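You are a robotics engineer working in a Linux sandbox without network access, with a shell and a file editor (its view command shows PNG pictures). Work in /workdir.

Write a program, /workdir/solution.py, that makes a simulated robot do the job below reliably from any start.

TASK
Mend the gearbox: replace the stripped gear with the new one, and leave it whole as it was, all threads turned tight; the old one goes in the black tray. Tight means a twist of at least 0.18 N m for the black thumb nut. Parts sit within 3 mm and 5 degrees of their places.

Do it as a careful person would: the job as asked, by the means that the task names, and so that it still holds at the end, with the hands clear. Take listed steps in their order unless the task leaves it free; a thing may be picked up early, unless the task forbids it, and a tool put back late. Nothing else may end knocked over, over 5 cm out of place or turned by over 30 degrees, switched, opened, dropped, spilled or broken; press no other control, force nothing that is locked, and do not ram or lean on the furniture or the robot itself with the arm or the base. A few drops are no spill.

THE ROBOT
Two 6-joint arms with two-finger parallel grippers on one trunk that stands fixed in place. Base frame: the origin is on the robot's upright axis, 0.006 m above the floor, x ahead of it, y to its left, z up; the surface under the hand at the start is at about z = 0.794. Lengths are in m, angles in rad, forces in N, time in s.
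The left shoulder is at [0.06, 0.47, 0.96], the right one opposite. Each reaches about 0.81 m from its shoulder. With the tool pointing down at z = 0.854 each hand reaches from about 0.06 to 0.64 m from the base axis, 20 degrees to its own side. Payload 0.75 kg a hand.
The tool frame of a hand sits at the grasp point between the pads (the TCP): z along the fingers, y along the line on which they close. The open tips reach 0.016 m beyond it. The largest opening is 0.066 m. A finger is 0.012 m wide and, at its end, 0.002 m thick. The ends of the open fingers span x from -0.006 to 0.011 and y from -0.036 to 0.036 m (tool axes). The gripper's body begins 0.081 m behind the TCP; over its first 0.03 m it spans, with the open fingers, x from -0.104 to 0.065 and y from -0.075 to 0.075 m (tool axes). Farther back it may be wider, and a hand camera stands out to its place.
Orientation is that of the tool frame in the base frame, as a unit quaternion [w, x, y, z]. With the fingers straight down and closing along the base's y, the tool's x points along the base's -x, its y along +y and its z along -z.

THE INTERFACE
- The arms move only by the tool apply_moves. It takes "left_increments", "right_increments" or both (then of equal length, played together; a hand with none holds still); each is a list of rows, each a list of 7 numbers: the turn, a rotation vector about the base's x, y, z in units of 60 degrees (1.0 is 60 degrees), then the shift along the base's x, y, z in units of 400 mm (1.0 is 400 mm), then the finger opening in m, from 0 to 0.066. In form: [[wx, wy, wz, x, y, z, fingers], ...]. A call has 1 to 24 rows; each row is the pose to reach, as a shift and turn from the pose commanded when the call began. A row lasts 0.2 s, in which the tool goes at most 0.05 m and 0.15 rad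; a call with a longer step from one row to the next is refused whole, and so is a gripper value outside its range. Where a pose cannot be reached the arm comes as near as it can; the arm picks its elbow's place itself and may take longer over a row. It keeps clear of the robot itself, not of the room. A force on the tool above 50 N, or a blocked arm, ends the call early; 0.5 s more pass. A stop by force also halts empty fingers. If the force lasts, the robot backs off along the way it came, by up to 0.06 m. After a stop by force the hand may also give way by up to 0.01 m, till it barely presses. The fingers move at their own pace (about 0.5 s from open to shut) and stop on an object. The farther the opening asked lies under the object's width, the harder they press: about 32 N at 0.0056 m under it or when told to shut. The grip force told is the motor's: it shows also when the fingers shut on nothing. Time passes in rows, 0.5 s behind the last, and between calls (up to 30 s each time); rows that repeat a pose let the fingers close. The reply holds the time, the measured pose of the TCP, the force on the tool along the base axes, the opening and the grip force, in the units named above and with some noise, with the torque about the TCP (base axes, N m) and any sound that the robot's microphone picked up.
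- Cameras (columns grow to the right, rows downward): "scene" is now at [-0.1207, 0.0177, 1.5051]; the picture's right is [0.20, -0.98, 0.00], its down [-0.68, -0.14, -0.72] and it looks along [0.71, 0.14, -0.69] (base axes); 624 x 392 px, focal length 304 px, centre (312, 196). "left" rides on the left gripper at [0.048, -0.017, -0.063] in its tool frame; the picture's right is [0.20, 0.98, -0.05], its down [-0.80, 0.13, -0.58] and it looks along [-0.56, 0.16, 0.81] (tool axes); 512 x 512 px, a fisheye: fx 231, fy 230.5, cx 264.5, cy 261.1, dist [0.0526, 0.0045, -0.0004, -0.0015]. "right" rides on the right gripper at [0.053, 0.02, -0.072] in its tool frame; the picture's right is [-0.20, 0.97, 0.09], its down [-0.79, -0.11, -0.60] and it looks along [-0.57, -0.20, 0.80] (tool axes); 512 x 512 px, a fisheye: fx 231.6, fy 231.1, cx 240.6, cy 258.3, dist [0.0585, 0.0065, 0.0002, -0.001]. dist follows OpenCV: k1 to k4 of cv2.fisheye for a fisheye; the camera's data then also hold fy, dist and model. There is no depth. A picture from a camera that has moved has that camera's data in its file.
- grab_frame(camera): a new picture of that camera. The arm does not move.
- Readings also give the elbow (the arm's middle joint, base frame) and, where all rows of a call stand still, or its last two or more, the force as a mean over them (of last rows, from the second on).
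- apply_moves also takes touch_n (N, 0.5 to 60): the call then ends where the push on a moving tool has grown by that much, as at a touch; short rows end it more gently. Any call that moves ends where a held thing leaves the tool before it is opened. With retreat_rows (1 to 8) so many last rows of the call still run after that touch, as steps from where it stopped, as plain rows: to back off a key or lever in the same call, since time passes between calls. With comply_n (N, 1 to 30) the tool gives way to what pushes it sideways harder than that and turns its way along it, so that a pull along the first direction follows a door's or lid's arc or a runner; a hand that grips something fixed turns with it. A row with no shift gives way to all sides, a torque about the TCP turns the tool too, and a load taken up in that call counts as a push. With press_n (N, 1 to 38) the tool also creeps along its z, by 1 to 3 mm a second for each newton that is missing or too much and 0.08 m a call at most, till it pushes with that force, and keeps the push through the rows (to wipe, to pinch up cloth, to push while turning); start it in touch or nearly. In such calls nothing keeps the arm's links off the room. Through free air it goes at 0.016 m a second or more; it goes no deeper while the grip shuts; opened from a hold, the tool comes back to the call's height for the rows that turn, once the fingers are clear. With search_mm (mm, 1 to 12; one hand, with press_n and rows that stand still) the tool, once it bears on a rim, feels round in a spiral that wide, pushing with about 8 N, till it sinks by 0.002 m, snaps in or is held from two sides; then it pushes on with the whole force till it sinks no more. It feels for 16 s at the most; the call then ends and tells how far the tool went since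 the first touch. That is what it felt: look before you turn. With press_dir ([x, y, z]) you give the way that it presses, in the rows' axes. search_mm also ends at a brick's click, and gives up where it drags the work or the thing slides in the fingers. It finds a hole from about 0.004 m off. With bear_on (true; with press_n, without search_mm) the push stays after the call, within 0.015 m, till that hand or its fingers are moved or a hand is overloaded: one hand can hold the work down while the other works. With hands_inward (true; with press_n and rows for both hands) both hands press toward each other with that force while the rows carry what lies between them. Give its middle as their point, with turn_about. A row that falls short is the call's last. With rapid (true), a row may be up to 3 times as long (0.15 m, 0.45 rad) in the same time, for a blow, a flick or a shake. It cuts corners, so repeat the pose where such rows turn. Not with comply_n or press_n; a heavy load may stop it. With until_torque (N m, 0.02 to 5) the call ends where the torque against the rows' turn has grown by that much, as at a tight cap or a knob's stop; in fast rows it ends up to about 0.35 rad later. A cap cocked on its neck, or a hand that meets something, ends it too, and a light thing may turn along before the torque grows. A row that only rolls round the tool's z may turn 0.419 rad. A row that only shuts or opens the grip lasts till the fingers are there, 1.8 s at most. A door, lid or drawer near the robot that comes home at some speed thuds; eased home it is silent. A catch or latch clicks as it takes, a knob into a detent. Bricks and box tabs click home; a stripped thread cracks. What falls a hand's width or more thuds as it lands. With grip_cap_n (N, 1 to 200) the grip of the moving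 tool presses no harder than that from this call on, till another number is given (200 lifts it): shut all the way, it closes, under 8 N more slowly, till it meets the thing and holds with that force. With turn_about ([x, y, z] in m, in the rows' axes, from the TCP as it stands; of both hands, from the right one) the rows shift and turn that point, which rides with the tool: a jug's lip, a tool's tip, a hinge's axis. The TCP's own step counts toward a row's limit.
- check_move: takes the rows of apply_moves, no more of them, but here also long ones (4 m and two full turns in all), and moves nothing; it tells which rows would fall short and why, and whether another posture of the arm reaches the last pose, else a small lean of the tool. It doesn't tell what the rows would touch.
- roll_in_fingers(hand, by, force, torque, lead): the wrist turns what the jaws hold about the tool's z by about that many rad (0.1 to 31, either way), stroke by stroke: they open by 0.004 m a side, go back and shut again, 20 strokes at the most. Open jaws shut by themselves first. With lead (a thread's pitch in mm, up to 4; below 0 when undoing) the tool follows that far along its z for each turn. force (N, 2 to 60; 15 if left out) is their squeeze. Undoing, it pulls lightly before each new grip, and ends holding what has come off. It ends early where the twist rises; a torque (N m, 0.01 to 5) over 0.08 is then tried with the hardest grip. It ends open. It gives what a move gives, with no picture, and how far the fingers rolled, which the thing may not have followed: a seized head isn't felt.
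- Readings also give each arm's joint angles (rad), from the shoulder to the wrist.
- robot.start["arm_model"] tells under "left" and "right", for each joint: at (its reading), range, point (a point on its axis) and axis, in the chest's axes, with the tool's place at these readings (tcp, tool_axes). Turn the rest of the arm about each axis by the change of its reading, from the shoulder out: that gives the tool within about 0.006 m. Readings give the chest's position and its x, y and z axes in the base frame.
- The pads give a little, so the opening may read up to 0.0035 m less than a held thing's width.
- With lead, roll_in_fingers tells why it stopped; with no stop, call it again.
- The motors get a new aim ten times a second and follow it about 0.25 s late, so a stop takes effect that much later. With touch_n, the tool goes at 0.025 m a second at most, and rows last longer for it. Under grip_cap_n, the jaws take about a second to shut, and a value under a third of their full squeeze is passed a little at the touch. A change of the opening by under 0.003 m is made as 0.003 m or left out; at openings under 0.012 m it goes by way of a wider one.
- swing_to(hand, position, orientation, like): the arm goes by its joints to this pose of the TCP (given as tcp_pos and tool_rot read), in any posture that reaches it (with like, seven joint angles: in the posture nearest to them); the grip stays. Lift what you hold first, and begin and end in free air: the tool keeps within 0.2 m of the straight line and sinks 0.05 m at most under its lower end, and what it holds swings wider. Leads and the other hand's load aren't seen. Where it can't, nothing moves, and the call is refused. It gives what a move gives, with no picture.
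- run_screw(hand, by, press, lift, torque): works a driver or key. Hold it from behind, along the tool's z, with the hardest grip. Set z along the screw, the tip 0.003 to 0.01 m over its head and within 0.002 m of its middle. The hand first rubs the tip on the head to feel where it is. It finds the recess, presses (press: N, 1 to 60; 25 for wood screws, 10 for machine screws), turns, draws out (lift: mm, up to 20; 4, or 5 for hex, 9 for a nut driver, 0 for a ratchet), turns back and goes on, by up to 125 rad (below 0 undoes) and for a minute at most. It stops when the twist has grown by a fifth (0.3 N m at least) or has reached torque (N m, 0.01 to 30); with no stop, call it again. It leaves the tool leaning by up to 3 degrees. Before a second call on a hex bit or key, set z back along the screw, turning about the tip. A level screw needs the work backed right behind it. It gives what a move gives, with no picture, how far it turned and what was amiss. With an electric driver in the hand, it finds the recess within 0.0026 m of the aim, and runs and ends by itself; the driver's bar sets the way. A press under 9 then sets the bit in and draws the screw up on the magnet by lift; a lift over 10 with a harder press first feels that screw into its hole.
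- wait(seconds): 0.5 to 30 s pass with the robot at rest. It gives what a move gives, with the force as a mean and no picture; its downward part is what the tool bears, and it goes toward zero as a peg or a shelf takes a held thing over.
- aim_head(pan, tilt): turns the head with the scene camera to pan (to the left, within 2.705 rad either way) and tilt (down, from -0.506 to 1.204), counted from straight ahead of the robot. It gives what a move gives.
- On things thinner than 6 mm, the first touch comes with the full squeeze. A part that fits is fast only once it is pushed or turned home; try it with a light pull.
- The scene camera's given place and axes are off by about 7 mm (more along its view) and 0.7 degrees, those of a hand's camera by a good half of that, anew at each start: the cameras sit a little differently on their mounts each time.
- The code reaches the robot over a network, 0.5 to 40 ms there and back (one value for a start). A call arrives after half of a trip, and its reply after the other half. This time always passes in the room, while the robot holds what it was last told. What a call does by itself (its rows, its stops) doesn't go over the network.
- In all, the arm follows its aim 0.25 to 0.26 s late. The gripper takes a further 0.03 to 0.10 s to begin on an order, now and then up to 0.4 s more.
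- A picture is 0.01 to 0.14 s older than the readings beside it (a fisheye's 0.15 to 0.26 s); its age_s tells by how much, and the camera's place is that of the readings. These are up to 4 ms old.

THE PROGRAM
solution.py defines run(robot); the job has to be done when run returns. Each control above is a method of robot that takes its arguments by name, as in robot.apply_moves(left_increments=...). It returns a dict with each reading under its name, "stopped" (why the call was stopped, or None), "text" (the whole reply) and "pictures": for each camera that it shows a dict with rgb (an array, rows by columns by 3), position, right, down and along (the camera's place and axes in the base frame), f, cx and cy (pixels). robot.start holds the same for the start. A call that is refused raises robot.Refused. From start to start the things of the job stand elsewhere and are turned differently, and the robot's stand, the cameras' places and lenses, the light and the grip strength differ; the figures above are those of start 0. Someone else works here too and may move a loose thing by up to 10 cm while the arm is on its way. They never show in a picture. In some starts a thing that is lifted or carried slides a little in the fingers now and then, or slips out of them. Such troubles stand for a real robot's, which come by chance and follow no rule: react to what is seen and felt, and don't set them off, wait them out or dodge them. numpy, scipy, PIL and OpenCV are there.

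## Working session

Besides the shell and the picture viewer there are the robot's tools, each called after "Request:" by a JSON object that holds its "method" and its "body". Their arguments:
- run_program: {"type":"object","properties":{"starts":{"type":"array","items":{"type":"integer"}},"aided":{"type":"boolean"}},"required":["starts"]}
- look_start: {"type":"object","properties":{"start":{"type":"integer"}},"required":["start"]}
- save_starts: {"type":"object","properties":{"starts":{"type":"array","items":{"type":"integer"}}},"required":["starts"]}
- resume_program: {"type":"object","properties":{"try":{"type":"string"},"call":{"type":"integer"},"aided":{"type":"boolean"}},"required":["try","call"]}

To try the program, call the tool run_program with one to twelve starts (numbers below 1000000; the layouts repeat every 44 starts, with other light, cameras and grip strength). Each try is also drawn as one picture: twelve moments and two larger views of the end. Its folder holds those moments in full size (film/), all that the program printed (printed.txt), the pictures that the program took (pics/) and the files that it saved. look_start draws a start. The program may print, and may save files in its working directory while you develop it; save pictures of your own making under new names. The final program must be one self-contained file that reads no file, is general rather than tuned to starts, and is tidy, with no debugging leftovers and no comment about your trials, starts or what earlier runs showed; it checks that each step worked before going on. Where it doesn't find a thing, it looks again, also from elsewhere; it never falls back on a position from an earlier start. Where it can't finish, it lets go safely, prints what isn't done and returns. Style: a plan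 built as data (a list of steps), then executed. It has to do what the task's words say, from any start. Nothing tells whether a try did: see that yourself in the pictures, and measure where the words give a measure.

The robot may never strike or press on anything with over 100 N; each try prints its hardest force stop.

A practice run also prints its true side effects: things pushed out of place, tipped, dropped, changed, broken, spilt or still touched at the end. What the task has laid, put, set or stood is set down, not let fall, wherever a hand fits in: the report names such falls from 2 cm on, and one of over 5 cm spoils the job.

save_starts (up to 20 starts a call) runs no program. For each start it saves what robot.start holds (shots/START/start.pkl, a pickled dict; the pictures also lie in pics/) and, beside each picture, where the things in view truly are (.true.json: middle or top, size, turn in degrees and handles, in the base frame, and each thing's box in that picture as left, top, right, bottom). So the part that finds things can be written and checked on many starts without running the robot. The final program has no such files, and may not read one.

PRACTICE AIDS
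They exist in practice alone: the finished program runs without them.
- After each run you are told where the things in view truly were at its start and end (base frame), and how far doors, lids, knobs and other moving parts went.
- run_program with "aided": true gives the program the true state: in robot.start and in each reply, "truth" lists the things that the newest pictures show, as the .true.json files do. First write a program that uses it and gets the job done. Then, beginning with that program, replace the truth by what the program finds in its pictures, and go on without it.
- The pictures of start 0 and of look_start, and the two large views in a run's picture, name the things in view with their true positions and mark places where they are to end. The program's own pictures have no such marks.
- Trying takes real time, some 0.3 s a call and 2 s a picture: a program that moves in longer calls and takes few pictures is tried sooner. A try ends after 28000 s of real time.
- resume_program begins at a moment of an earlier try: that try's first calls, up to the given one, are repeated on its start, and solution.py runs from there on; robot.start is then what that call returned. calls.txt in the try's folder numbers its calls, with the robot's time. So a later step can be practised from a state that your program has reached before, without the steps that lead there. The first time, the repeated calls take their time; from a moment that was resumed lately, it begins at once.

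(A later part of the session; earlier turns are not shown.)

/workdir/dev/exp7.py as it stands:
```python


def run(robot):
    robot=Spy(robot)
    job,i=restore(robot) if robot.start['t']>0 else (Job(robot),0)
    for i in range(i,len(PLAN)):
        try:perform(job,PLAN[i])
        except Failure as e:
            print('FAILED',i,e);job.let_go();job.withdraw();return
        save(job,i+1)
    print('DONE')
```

```bash
cd /workdir && ls && wc -l src/*.py dev/exp7.py dev/note.py && cat dev/resume.txt; cat dbg.sh build.sh
```

```text
__pycache__
build.sh
dbg.sh
dev
pics
runs
shots
solution.py
src
start0
   97 src/a_geom.py
   44 src/b_view.py
  227 src/c_fit.py
   46 src/d_models.py
  258 src/e_arm.py
  231 src/f_world.py
   53 src/g_bench.py
  172 src/h_plan.py
  175 src/i_job.py
  393 src/j_skills.py
   54 src/z_plan.py
   11 dev/exp7.py
   52 dev/note.py
 1813 total
018_start21 12
#!/bin/bash
cd /workdir; ./build.sh src/z_plan.py dev/note.py dev/exp7.py "$@"; python3 -m pyflakes solution.py 2>/dev/null | grep -v redefinition
#!/bin/bash
cd /workdir; cat src/[a-y]_*.py "$@" > solution.py; python3 -m py_compile solution.py
```

```bash
cd /workdir && cat src/a_geom.py src/b_view.py src/c_fit.py
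```

```text
from collections import namedtuple
from contextlib import suppress

import cv2
import numpy as np
from scipy import ndimage
from scipy.linalg import block_diag
from scipy.spatial import ConvexHull
from scipy.spatial.transform import Rotation

MM = 0.001
UP = np.array([0.0, 0.0, 1.0])
EDGE_NOISE = 0.7  # pixels


class Failure(Exception):
    """A step cannot be done."""


class Mishap(Exception):
    """Something went wrong that another attempt may put right."""


# ---------------------------------------------------------------- geometry

def rot(vector):
    return cv2.Rodrigues(np.asarray(vector, float))[0]


def rotvec(matrix):
    return Rotation.from_matrix(matrix).as_rotvec()


def frame(rotation=None, origin=(0, 0, 0)):
    pose = np.eye(4)
    if rotation is not None:
        pose[:3, :3] = rotation
    pose[:3, 3] = origin
    return pose


def level(origin, yaw=0.0):
    """An upright frame."""
    return frame(rot(UP * yaw), origin)


def inv(pose):
    return frame(pose[:3, :3].T, -pose[:3, :3].T @ pose[:3, 3])


def apply(pose, points):
    return np.asarray(points, float) @ pose[:3, :3].T + pose[:3, 3]


def shifted(pose, shift):
    return frame(pose[:3, :3], pose[:3, 3] + shift)


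def nudge(six):
    """The motion given by a shift and a rotation vector."""
    return frame(rot(six[3:6]), six[:3])


def gap(goal, pose):
    """Shift and turn, in outer axes, that take pose to goal."""
    return np.r_[goal[:3, 3] - pose[:3, 3], rotvec(goal[:3, :3] @ pose[:3, :3].T)]


def moved(pose, six):
    return frame(rot(six[3:]) @ pose[:3, :3], pose[:3, 3] + six[:3])


def sized(pose, size):
    """A pose within a model, for that model at the given size."""
    return frame(pose[:3, :3], pose[:3, 3] * size)


def yaw_of(pose):
    return np.arctan2(pose[1, 0], pose[0, 0])


def tilt_of(pose):
    return np.arccos(np.clip(abs(pose[2, 2]), 0, 1))


def wrap(angle):
    return (angle + np.pi) % (2 * np.pi) - np.pi


def norm(vectors):
    return np.linalg.norm(vectors, axis=-1)


def unit(vectors):
    return vectors / np.maximum(norm(vectors), 1e-12)[..., None]


# ---------------------------------------------------------------- pictures

class View:
    """A picture with its lens model and the camera's pose as the robot reads it."""

    def __init__(self, picture):
        self.rgb = cv2.GaussianBlur(picture["rgb"].astype(np.float32), (0, 0), 0.6)
        axes = np.column_stack([picture["right"], picture["down"], picture["along"]])
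        self.pose = frame(Rotation.from_matrix(axes).as_matrix(), picture["position"])
        self.focal = np.array([picture["f"], picture.get("fy", picture["f"])])
        self.centre = np.array([picture["cx"], picture["cy"]]) - 0.5
        self.fisheye = picture.get("model") == "fisheye"
        self.dist = np.r_[np.asarray(picture["dist"])[::-1], 1.0] if self.fisheye else None

    def project(self, points):
        """Pixels of points given in the camera's axes."""
        if not self.fisheye:
            return points[..., :2] / np.maximum(points[..., 2:], 1e-6) * self.focal + self.centre
        side = np.maximum(np.hypot(points[..., 0], points[..., 1]), 1e-12)
        angle = np.minimum(np.arctan2(side, points[..., 2]), 1.6)
        bent = angle * np.polyval(self.dist, angle ** 2)
        return points[..., :2] * (bent / side)[..., None] * self.focal + self.centre

    def rays(self, pixels):
        """Unit rays, in the camera's axes, through pixels."""
        flat = (np.asarray(pixels, float) - self.centre) / self.focal
        bent = np.maximum(norm(flat), 1e-12)
        angle = np.arctan(bent)
        for _ in range(8 if self.fisheye else 0):
            angle = bent / np.polyval(self.dist, np.minimum(angle, 1.4) ** 2)
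        return np.concatenate([flat * (np.sin(angle) / bent)[..., None], np.cos(angle)[..., None]], -1)

    def shows(self, pixels, margin=6):
        size = np.array(self.rgb.shape[1::-1])
        inside = np.all((pixels > margin) & (pixels < size - 1 - margin), -1)
        return inside & (norm(pixels - self.centre) < 245 - margin) if self.fisheye else inside

    def sample(self, pixels, image=None):
        """Colours at a two-dimensional array of pixels."""
        image = self.rgb if image is None else image
        return cv2.remap(image, pixels.astype(np.float32), None, cv2.INTER_LINEAR,
                         borderMode=cv2.BORDER_REPLICATE)


FAINT = ("dark", "toothed")  # paints whose edges can be told from others only nearby


def strength(paint, rgb):
    """How strongly colours show a paint: above 0 on it, and about 1 less beside it."""
    r, g, b = np.moveaxis(np.log(rgb + 12.0), -1, 0)
    if paint == "red":
        return 1.6 * (r - g) - 0.65
    if paint == "orange":
        return 0.9 * (r - g) + 0.6 * (r - b) - 0.7
    if paint == "green":
        return 2.5 * (g - np.maximum(r, b)) - 0.25
    if paint == "blue":
        return 2.5 * (b - np.maximum(r, g)) - 0.35
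    if paint == "grey":
        return 0.75 - 3 * np.hypot(r - g, b - g)
    light = 2 * np.minimum(b, r) - r if paint == "white" else (r + g + b) / 3
    light = light - np.percentile(light, 70)
    return light * {"dark": -1, "black": -1, "toothed": 1.7}.get(paint, 1)


class Solid:
    """A convex piece of a model. With a paint its outline is matched; without, it only hides."""

    def __init__(self, corners, paint=None, hides=True):
        corners = np.asarray(corners, float) * MM
        hull = ConvexHull(corners)
        self.paint, self.hides, self.middle = paint, hides, corners.mean(0)
        self.radius = norm(corners - self.middle).max()
        self.planes = np.unique(hull.equations.round(8) + 0.0, axis=0)
        pairs = [(i, j, np.delete(hull.simplices[i], k))
                 for i, row in enumerate(hull.neighbors) for k, j in enumerate(row)
                 if i < j and hull.equations[i, :3] @ hull.equations[j, :3] < 0.9999]
        self.faces = hull.equations[[(i, j) for i, j, _ in pairs]]
        self.ends = corners[[ends for _, _, ends in pairs]]

    def outline(self, eye):
        """Points and directions along the outline as seen from eye."""
        facing = self.faces @ np.r_[eye, 1.0] > 0
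        ends = self.ends[facing[:, 0] != facing[:, 1]]
        spans = ends[:, 1] - ends[:, 0]
        counts = np.maximum(np.round(norm(spans) / (0.017 * norm(eye - self.middle))), 1).astype(int)
        edge = np.repeat(np.arange(len(ends)), counts)
        part = (np.arange(len(edge)) - (np.cumsum(counts) - counts)[edge] + 0.5) / counts[edge]
        return ends[edge, 0] + part[:, None] * spans[edge], unit(spans)[edge]

    def blocks(self, eye, points, beyond=1.0):
        """Which sight lines from eye to the points, stretched by the factor beyond, meet this solid."""
        rays = points - eye
        near = norm(np.cross(unit(rays), self.middle - eye)) < self.radius
        slope = rays[near] @ self.planes[:, :3].T
        cut = -(self.planes @ np.r_[eye, 1.0]) / np.where(abs(slope) < 1e-12, 1e-12, slope)
        enter = np.where(slope < 0, cut, 0).max(1, initial=0)
        leave = np.where(slope >= 0, cut, beyond).min(1, initial=beyond)
        near[near] = leave - enter > 1e-3
        return near


def box(x0, x1, y0, y1, z0, z1, paint=None):
    return Solid([(x, y, z) for x in (x0, x1) for y in (y0, y1) for z in (z0, z1)], paint)


def disc(x, y, radius, z0, z1, paint=None, hides=True):
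    count = int(np.clip(3 * radius, 12, 44))
    radius *= 2 / (1 + np.cos(np.pi / count))
    return Solid([(x + radius * np.cos(a), y + radius * np.sin(a), z)
                  for a in np.arange(count) * 2 * np.pi / count for z in (z0, z1)], paint, hides)


def scaled(pose, size):
    return pose @ np.diag([size, size, size, 1.0])


def hidden(things, points, paint=None):
    """Which points (camera axes) lie behind the things, or with a paint: in line with that paint."""
    mask = np.zeros(len(points), bool)
    for solids, pose in things:
        back = np.linalg.inv(pose)
        local = apply(back, points)
        for solid in solids:
            if solid.hides and paint in (None, solid.paint):
                mask |= solid.blocks(back[:3, 3], local, 1.0 if paint is None else 3.0)
    return mask


def match_outline(view, things, index, reach):
    """Pairs the visible outline points of one thing with the picture's edges within reach pixels.

    Returns the model points, the edge pixels, the outward normals and the weights (0: no edge).
    """
    solids, pose = things[index]
    eye = np.linalg.inv(pose)[:3, 3]
    found = [(np.zeros((0, 3)), np.zeros((0, 2)), np.zeros((0, 2)), np.zeros(0))]
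    for paint, body in sorted({(s.paint, s.hides) for s in solids if s.paint}):
        if paint in FAINT and reach > 8:
            continue
        lines = [(*s.outline(eye), s.middle) for s in solids if (s.paint, s.hides) == (paint, body)]
        points = np.vstack([line[0] for line in lines])
        seen = apply(pose, points)
        along = np.vstack([line[1] for line in lines]) @ pose[:3, :3].T
        outward = np.vstack([line[0] - line[2] for line in lines]) @ pose[:3, :3].T
        across = unit(np.cross(along, seen))
        across *= (np.sign((across * outward).sum(1)) * norm(seen) / view.focal[0])[:, None]
        keep = view.shows(view.project(seen)) & ~hidden(things, 0.995 * seen + 0.3 * across)
        if body:
            others = things[:index] + things[index + 1:]
            keep &= ~hidden(things, seen + 2.5 * across, paint)
            keep &= ~hidden(others, 0.97 * seen + 2.5 * across) & ~hidden(others, 0.97 * seen - 2.5 * across)
        if not keep.any():
            continue
        points, seen, along, across = points[keep], seen[keep], along[keep], across[keep]
        pixels = view.project(seen)
        tangent = unit(view.project(seen + 1e-4 * along) - pixels)
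        normal = tangent[:, ::-1] * [1, -1]
        normal *= np.sign((normal * (view.project(seen + across) - pixels)).sum(1))[:, None]
        offset, weight = find_edges(view, pixels, normal, tangent, paint, reach)
        found.append((points, pixels + offset[:, None] * normal, normal, weight))
    return [np.concatenate(column) for column in zip(*found)]


def find_edges(view, pixels, normal, tangent, paint, reach):
    """Where the paint ends along each normal, in pixels, and how clear that edge is."""
    steps = np.arange(-reach - 4.0, reach + 4.01, 0.5)
    line = pixels[:, None] + steps[None, :, None] * normal[:, None]
    along, blur = (3, 2.0) if paint == "toothed" else (1, 1.2)
    colours = np.mean([view.sample(line + side * tangent[:, None]) for side in range(-along, along + 1)], 0)
    value = strength(paint, colours)
    drop = np.roll(value, 3, 1) - np.roll(value, -3, 1)
    change = np.roll(colours, 1, 1) - np.roll(colours, -1, 1)
    score = np.minimum(drop, 0.5 + 0.3 * drop) * (1 - 0.5 * (steps / (reach + 0.5)) ** 2)
    best = np.where(abs(steps) <= reach, score, -9).argmax(1)
    rows = np.arange(len(pixels))
    slope = (change * unit(colours[rows, best - 4] - colours[rows, best + 4])[:, None]).sum(2)
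    offset = steps[best]
    for _ in range(3):
        mass = np.maximum(slope[:, 1:-1], 0) ** 2 * np.exp(-0.5 * ((steps[1:-1] - offset[:, None]) / blur) ** 2)
        offset = (mass @ steps[1:-1] + 1e-9 * offset) / (mass.sum(1) + 1e-9)
    return offset, np.clip((drop[rows, best] - 0.08) / 0.25, 0, 1)


class Fit:
    """Finds the numbers x for which the models of scene(x) lie on the edges in their pictures.

    scene(x) gives (view, things, count) for each picture: things are (solids, pose in the camera's
    axes), and the first count of them are matched. spread is how far x is expected to be from zero.
    """

    def __init__(self, scene, spread, reaches=(10, 6, 3, 2), start=None):
        spread = np.asarray(spread, float)
        self.scene, self.x = scene, np.zeros(len(spread)) if start is None else np.array(start, float)
        for reach in reaches:
            self.matches = [[match_outline(view, things, i, reach) for i in range(count)]
                            for view, things, count in scene(self.x)]
            weight = np.concatenate([match[3] for row in self.matches for match in row])
            misses = self.misses(self.x)
            slopes = np.column_stack([(self.misses(self.x + 1e-3 * step) - misses) / 1e-3
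                                      for step in np.diag(spread)])
            step = np.zeros(len(spread))
            for soft in (reach, 0.5 * reach, 0.3 * reach, 0.25 * reach, 0.25 * reach):
                trust = weight / (1 + ((misses + slopes @ step) / soft) ** 2) / EDGE_NOISE ** 2
                normal = slopes.T @ (slopes * trust[:, None]) + np.eye(len(spread))
                step = -np.linalg.solve(normal, slopes.T @ (trust * misses) + self.x / spread)
            self.x = self.x + step * spread
        self.covariance = np.linalg.inv(normal) * np.outer(spread, spread)
        good = (abs(self.misses(self.x)) < 1.2) & (weight > 0.2)
        self.count, self.share = len(good), good.sum() / max(len(good), 20)

    def misses(self, x):
        return np.concatenate([((view.project(apply(pose, points)) - edges) * normals).sum(1)
                               for (view, things, _), row in zip(self.scene(x), self.matches)
                               for (_, pose), (points, edges, normals, _) in zip(things, row)])



def top_view(view, camera, centre, half, cell):
    """Points of a level grid round centre, the colours that the picture has there, and which it shows."""
    steps = np.arange(-round(half / cell), round(half / cell) + 1) * cell
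    points = centre + np.stack(np.meshgrid(steps, steps, 0.0, indexing="ij"), -1)[:, :, 0]
    pixels = view.project(apply(inv(camera), points))
    return points, view.sample(pixels), view.shows(pixels)


def outside(points, half):
    """How far points lie outside an oblong, or outside a circle if its halves are equal."""
    if half[0] == half[1]:
        return norm(points[..., :2]) - half[0]
    over = abs(points[..., :2]) - half
    return norm(np.maximum(over, 0)) + np.minimum(over.max(-1), 0)


def likely_poses(view, camera, patches, centre, radius, size=1.0, screens=()):
    """Upright poses round centre, best first, at which a thing's patches of paint stand out.

    A patch is (paint, middle, halves), in mm. The screens are things that block the view.
    """
    span = max(np.hypot(*middle[:2]) + np.hypot(*halves) for _, middle, halves in patches) * size
    cell = np.clip(span / 20, 1, 4)
    steps = np.arange(-round(1.4 * span / cell), round(1.4 * span / cell) + 1) * cell / size
    window = np.stack(np.meshgrid(steps, steps, 0.0, indexing="ij"), -1)[:, :, 0]
    yaws = np.arange(1 if all(halves[0] == halves[1] for *_, halves in patches) else 48) * np.pi / 24
    scores, layers = 0, []
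    for paint, middle, halves in patches:
        points, rgb, seen = top_view(view, camera, centre + UP * middle[2] * MM * size, radius + span * MM, cell * MM)
        seen[seen] = ~hidden(screens, apply(inv(camera), points[seen]))
        if not seen.any():
            return []
        value = np.full(seen.shape, np.nan, np.float32)
        value[seen] = np.clip(strength(paint, rgb[seen]), -0.5 if paint in ("white", "ivory") else 0, 1.2)
        distances = [outside(window @ rot(UP * yaw) - middle, halves) for yaw in yaws]
        masks = [(d < 0, (d > 0) & (d < min(12, 1.2 * min(halves)))) for d in distances]
        contrast = [cv2.filter2D(np.nan_to_num(value), -1, inner / inner.sum() - ring / ring.sum())
                    for inner, ring in masks]
        scores = scores + np.sqrt(np.maximum(contrast, 0)) * (norm((points - centre)[..., :2]) < radius)
        layers.append((np.pad(value, len(steps) // 2, constant_values=np.nan), masks))
    ranked = []
    for _ in range(10):
        turn, row, column = np.unravel_index(scores.argmax(), scores.shape)
        merit = scores.max()
        for value, masks in layers:
            inner, ring = (value[row:row + len(steps), column:column + len(steps)][mask] for mask in masks[turn])
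            if min(np.isfinite(inner).mean(), np.isfinite(ring).mean()) > 0.4:
                merit += np.sqrt(max(np.nanpercentile(inner, 30) - np.nanpercentile(ring, 75), 0))
        ranked.append((merit, level((*points[row, column, :2], centre[2]), yaws[turn])))
        scores[:, norm(points - points[row, column]) < 0.7 * span * MM] = 0
    return [pose for merit, pose in sorted(ranked, key=lambda pair: -pair[0]) if merit > 0.3]
```

```bash
cd /workdir && cat src/d_models.py src/e_arm.py
```

```text
# ---------------------------------------------------------------- models (mm)

def finger(side, paint):
    """One finger, in tool axes, with its pad at y = 0."""
    blade = [(8.7, 0, 16), (-1, 0, 16), (8.7, 2.15, 16), (-1, 2, 16),
             (17.9, 21.6, -29.2), (21, 1.5, -29.2), (-17.2, 4.4, -29.2), (-15, 20, -29.2)]
    knuckle = [(x, y, z) for x, z in ((-17, -29), (18, -29), (27, -37), (30, -44), (26, -66), (-30, -66))
               for y in (4.5, 25)]
    flip = np.array([1, side, 1])
    return [Solid(blade * flip, paint), Solid(knuckle * flip)]


FINGERS = {side: finger(side, "black") for side in (1, -1)}


def fingers(mount, opening):
    """Both fingers as things in the axes of the hand's camera."""
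    return [(FINGERS[side], inv(mount) @ frame(None, (0, side * opening / 2, 0))) for side in (1, -1)]


def gear(pinion, paint=None):
    """A wheel under a pinion. Their top faces and the bore are marks that hide nothing."""
    return [disc(0, 0, 20.3, 0, 6, paint), disc(0, 0, pinion + 0.4, 6, 18, paint),
            disc(0, 0, 19.85, 5.99, 6, "toothed", False), disc(0, 0, pinion, 17.99, 18, "toothed", False),
            disc(0, 0, 2.4, 17.99, 18, "black", False)]


def tray(height, paint):
    return [box(-48.2, 48.2, -48.2, 48.2, 0, height, paint)]


STUDS = [(-64, -19), (60, 19)]
SHAFTS = [(-38, 6), (-10, 6), (18, 6)]
BODY = [box(-89.5, 89.5, -41.5, 41.5, 9.29, 9.3, "grey"), box(-76.2, 76.2, -29.1, 29.1, 10.8, 13, "dark"),
        disc(66, -24, 4, 13, 47, "dark"), disc(-68, 23, 4, 13, 47, "dark"),
        box(-73, -55, -5, 17, 13, 45), box(41, 71, -17.3, -1.2, 13, 35),
        box(41, 71, -17.3, -15.3, 35, 39), box(41, 71, -3.2, -1.2, 35, 39),
        disc(-38, 6, 20.3, 14, 20, "blue"), disc(-38, 6, 8.3, 20, 32, "blue"),
        *[disc(x, y, 7, 13, 47, "dark") for x, y in STUDS], *[disc(x, y, 2.6, 47, 59) for x, y in STUDS]]
COVER = [box(-76, -34, -29, 29, 2.2, 5, "red"), box(13.6, 76, -29, 29, 2.2, 5, "red"),
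         box(-34, 13.6, -29, -15.8, 2.2, 5, "red"), box(-34, 13.6, 15.8, 29, 2.2, 5, "red")]
NUT = [disc(0, 0, 12.5, 4.7, 14, "black"), disc(0, 0, 7, 0, 4.7), disc(0, 0, 3.1, 13.99, 14, "black", False)]
ROD = [box(-46.3, 40, -5, 5, 0, 10.7, "orange"), box(40, 46.3, -5, 5, 0, 10.7, "black")]
BLACK_TRAY, WHITE_TRAY = tray(23, "black"), tray(10, "white")


# ---------------------------------------------------------------- arms

JOINTS = [0, 1, 3, 4, 5, 6]
STIFFNESS = np.array([80.0, 80.0, 80.0, 10.0, 10.0, 10.0])  # N m per rad
JUMP = np.array([2.0, 7.0, 7.0, 7.0, 7.0, 7.0]) * 1e-3  # how far a joint slips once it breaks loose, rad
SAG = np.array([0.0, -18.0, 0.0, 0.0, -16.0, 0.0]) * 1e-3  # lag that bears the arm's weight, rad
ELBOW_LEAST = 0.35
ROLL_MOST = 2.98
LEAN_FIRST = np.array([1, 1, 1, 0.02, 0.02, 0.02])
REST = np.array([0.3, -0.65, 1.75, 0.0, 1.8, 0.0])  # folded up beside the shoulder
WIDE = 0.066
DOWN = np.diag([-1.0, 1.0, -1.0])


def pointing_down(position, yaw):
    """A tool pose with the fingers down and the camera looking along yaw."""
    return frame(rot(UP * yaw) @ DOWN, position)


Shot = namedtuple("Shot", "view angles opening")


class Arm:
    """One arm: its kinematics, its friction and what is known about its true pose."""

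    def __init__(self, robot, side, unknowns):
        self.robot, self.side = robot, side
        self.offset, self.bend, self.play = unknowns.reshape(3, 6)  # kept up to date by World
        model, chest = robot.start["arm_model"][side], np.array(robot.start["chest position"])
        self.axes = unit(np.array(model["axis"])[JOINTS])
        self.pivots = np.array(model["point"])[JOINTS] + chest
        self.zero = np.array(model["at"])[JOINTS]
        self.tool = frame(Rotation.from_matrix(np.array(model["tool_axes"]).T).as_matrix(), model["tcp"] + chest)
        self.shoulder = self.pivots[1]
        self.hand_length = norm(self.tool[:3, 3] - self.pivots[4])
        self.undoing = -np.sign(self.axes[5] @ self.tool[:3, 2])  # the way the last joint undoes a nut
        self.band = np.array([2.5, 22.0, 9.0, 4.0, 4.0, 4.0]) * 1e-3  # lag that friction causes, rad
        self.jaws, self.resting, self.flicked = WIDE, False, np.zeros(6, bool)
        self.take(robot.start)
        self.sag = SAG
        self.aim = self.solve(pointing_down(self.pose[:3, 3], 0), self.angles) - self.sag
        self.first = Shot(View(robot.start["pictures"][side]), self.angles, self.opening)
        self.bracket = self.told = inv(self.pose) @ self.first.view.pose

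    def forward(self, angles):
        """The tool's pose and the Jacobian at these joint angles."""
        pose, axes, pivots = np.eye(4), [], []
        for axis, pivot, angle in zip(self.axes, self.pivots, angles - self.zero):
            axes.append(pose[:3, :3] @ axis)
            pivots.append(apply(pose, pivot))
            turn = rot(axis * angle)
            pose = pose @ frame(turn, pivot - turn @ pivot)
        pose = pose @ self.tool
        return pose, np.hstack([np.cross(axes, pose[:3, 3] - pivots), axes]).T

    def solve(self, goal, angles):
        """Joint angles near the given ones that reach goal, or come near it with the elbow still bent."""
        for _ in range(30):
            pose, jacobian = self.forward(angles + self.offset)
            miss = gap(goal, moved(pose, self.play))
            if norm(miss) < 1e-5:
                break
            step = np.linalg.solve(jacobian.T @ jacobian + 1e-5 * np.eye(6), jacobian.T @ miss)
            if angles[2] + step[2] < ELBOW_LEAST:
                step[2] = ELBOW_LEAST - angles[2]
                rest = np.arange(6) != 2
                step[rest] = np.linalg.lstsq(jacobian[:, rest] * LEAN_FIRST[:, None],
                                             (miss - jacobian[:, 2] * step[2]) * LEAN_FIRST, rcond=None)[0]
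            angles = angles + step * min(1.0, 0.4 / max(abs(step).max(), 1e-9))
            if norm(step) < 1e-5:
                break
        return angles

    def take(self, reply):
        """Takes in the readings of a reply."""
        self.reply = reply
        position = np.array(reply[self.side + "_tcp_pos"])
        angles = np.array(reply[self.side + "_joint angles"])[JOINTS]
        pose, jacobian = self.forward(angles)
        self.angles = angles + np.linalg.pinv(jacobian[:3]) @ (position - pose[:3, 3])
        self.jacobian = jacobian
        self.opening = reply[self.side + "_opening"]
        self.twist = reply[self.side + "_moment"][2]

    def pose_at(self, angles):
        """The best knowledge of the tool's true pose at these readings."""
        return moved(self.forward(angles + self.offset)[0], self.play)

    @property
    def pose(self):
        return self.pose_at(self.angles)

    @property
    def mount(self):
        """The camera's true pose in the tool's axes."""
        return nudge(self.bend) @ self.bracket

    @property
    def lag(self):
        return self.aim - self.angles

    def follow(self, path, **options):
        """Commands a list of joint angles, in as many rows and calls as that takes."""
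        origin, rows = self.forward(self.aim + self.sag)[0], []
        for angles in path:
            change = angles - self.aim
            six = self.forward(self.aim + change / 2)[1] @ change
            count = int(max(norm(six[:3]) / 0.044, norm(six[3:]) / (0.135 if change[:5].any() else 0.4))) + 1
            rows += [self.forward(self.aim + self.sag + change * k / count)[0] for k in range(1, count + 1)]
            self.aim = angles
        self.flicked = np.zeros(6, bool)
        for first in range(0, len(rows), 24):
            steps = [gap(row, origin) for row in rows[first:first + 24]]
            steps = [np.r_[step[3:] / np.radians(60), step[:3] / 0.4, self.jaws].tolist() for step in steps]
            self.take(self.robot.apply_moves(**{self.side + "_increments": steps}, **options))
            if self.reply["stopped"] or "out of reach" in self.reply["text"]:
                self.aim = self.angles - self.sag
                raise Mishap(self.reply["stopped"] or "a place is out of reach")
            origin = rows[first + len(steps) - 1]

    def relax(self, lag=None):
        """In free air, a lag beyond friction, or beyond the given one, counts as sag."""
        excess = self.lag - (np.clip(self.lag, -self.band, self.band) if lag is None else lag)
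        self.aim, self.sag = self.aim - excess, self.sag + excess

    def go(self, *goals, pace=0.03):
        """Moves through free air along straight lines, leading each joint by its friction."""
        angles, lag, path = self.angles, self.lag, []
        for goal in goals:
            end = self.solve(goal, angles)
            roll = np.clip(wrap(end[5]), -ROLL_MOST, ROLL_MOST)
            origin = self.pose_at(angles)
            six = gap(self.pose_at(np.r_[end[:5], angles[5]]), origin)
            count = int(max(norm(six[:3]) / pace, norm(six[3:]) / 0.12)) + 1
            straight = angles
            for k, turned in enumerate(np.linspace(angles[5], roll, count + 1)[1:], 1):
                straight = self.solve(moved(origin, six * k / count), straight)
                ahead = np.r_[straight[:5], turned]
                lag = np.clip(lag + 4 * (ahead - angles) * self.band / JUMP, -self.band, self.band)
                angles = ahead
                path.append(angles + lag)
        self.follow(path)
        note("go", self.lag * 1000, round(self.angles[5], 2))
        self.relax()

    def swing(self, *postures):
        """Moves through free air joint by joint."""
        self.play[:] = 0
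        self.follow(postures)
        self.relax()

    def rest(self):
        """Folds the arm and swings it out of the way."""
        if not self.resting:
            self.swing(np.r_[self.angles[0], REST[1:5], self.angles[5]], REST)
            self.resting = True

    def unfold(self, goal):
        """Swings the resting arm towards goal and unfolds it to there."""
        if self.resting:
            way = goal[:3, 3] - self.shoulder
            waist = self.axes[0, 2] * np.arctan2(way[1], way[0])
            end = self.solve(goal, np.array([waist, 0.7, 1.0, 0.0, 1.4, 0.0]))
            end[5] = np.clip(wrap(end[5]), -ROLL_MOST, ROLL_MOST)
            self.swing(np.r_[waist, REST[1:5], end[5]], end)
            self.resting = False

    def roll(self, angle):
        """Turns the last joint alone to this angle."""
        self.follow([np.r_[self.aim[:5], angle]])

    def push(self, force):
        """Bears down with about this many newtons beyond friction; below zero it pulls up."""
        aim = self.aim.copy()
        aim[1] = self.angles[1] + np.sign(force) * self.band[1] - force * self.jacobian[2, 1] / STIFFNESS[1]
        self.follow([aim] * 2)

    def land(self, lowest):
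        """Sinks till something bears the hand (True) or the tool is down at the height lowest (False)."""
        stalled = False
        while self.pose[2, 3] > lowest:
            height = self.pose[2, 3]
            self.push(3.5 if stalled else 1.3)
            note("land", (self.pose[2, 3] - height) * 1000, self.lag * 1000)
            still = height - self.pose[2, 3] < 0.5 * MM
            if still and stalled:
                self.push(1.3)
                return True
            stalled = still
        return False

    def wiggle(self, width, twist=0.0):
        """Circles the wrist, wider and then narrower again, so that a held part finds its way."""
        phases = np.arange(1, 24)
        sizes = np.sin(np.pi * phases / 23) ** 0.6
        self.follow([self.aim + size * np.array([0, 0, 0, width * np.cos(1.1 * phase), width * np.sin(1.1 * phase),
                                                 twist * np.sin(1.9 * phase)]) for phase, size in zip(phases, sizes)])

    def upright(self, position):
        """The pose at position with the fingers straight down and the wrist turned as it is."""
        return pointing_down(position, yaw_of(self.pose) + np.pi)

    def trim(self, goal, tolerance, point=(0, 0, 0), length=0.0, landing=False):
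        """Brings a point of the tool over its goal with the wrist alone, which has the least friction.

        The tolerance also holds this length away from the point. With landing, it allows for the arc of land.
        """
        for _ in range(12):
            lever = self.pose[:3, :3] @ point
            slopes = self.jacobian[:3] + np.cross(self.jacobian[3:].T, lever).T
            miss = apply(goal, point) - apply(self.pose, point)
            if landing:
                miss -= slopes[:, 1] * miss[2] / slopes[2, 1]
            miss[2], slopes[2] = length * gap(goal, self.pose)[5], max(length, MM) * self.jacobian[5]
            note("trim", miss * 1000, self.lag * 1000)
            if norm(miss) < tolerance:
                return True
            need = np.r_[0, 0, 0, np.linalg.solve(slopes[:, 3:], miss)]
            active = abs(need) * norm(slopes.T) > 0.55 * tolerance
            self.relax(np.where(active & self.flicked, 0.6 * need, self.lag))
            end = self.angles + np.where(active, need, self.lag)
            if not self.flicked.any():
                end[1] = self.angles[1]  # a strained shoulder would creep while the wrist shakes
            away = end - active * 0.025
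            self.follow([away, away, end, end])
            self.relax(self.lag * [0.5, 1, 0.5, 1, 1, 1])
            self.flicked = active
        return False

    def reach(self, goal, tolerance=0.6 * MM, height=1.2 * MM, **trim):
        """Moves to goal and corrects what friction leaves."""
        for _ in range(6):
            self.go(goal, pace=0.012)
            miss = gap(goal, self.pose)
            note("reach", miss * 1000, self.lag * 1000)
            if abs(miss[2]) < height and norm(miss[:2]) < 2.5 * MM:
                break
        return self.trim(goal, tolerance, **trim)

    def grip(self, opening, force=200):
        self.jaws = opening
        self.follow([self.angles] * 4, grip_cap_n=force)

    def snap(self):
        """A picture of the hand's camera with the readings that go with it, taken at rest."""
        self.take(self.robot.wait(seconds=0.5))
        return Shot(View(self.robot.grab_frame(camera=self.side)["pictures"][self.side]), self.angles, self.opening)

    def calibrate(self, shots):
        """Finds where the camera truly sits from the fingers' outlines."""
        fit = Fit(lambda x: [(shot.view, fingers(moved(self.told, x), shot.opening), 2) for shot in shots],
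                  [4 * MM] * 3 + [0.002] * 3, (45, 30, 16, 8, 4, 2, 2))
        note("calibrate", self.side, fit.x * 1000, fit.share)
        if fit.share < 0.5:
            raise Failure(f"the {self.side} camera does not show the fingers")
        self.bracket = moved(self.told, fit.x)
```

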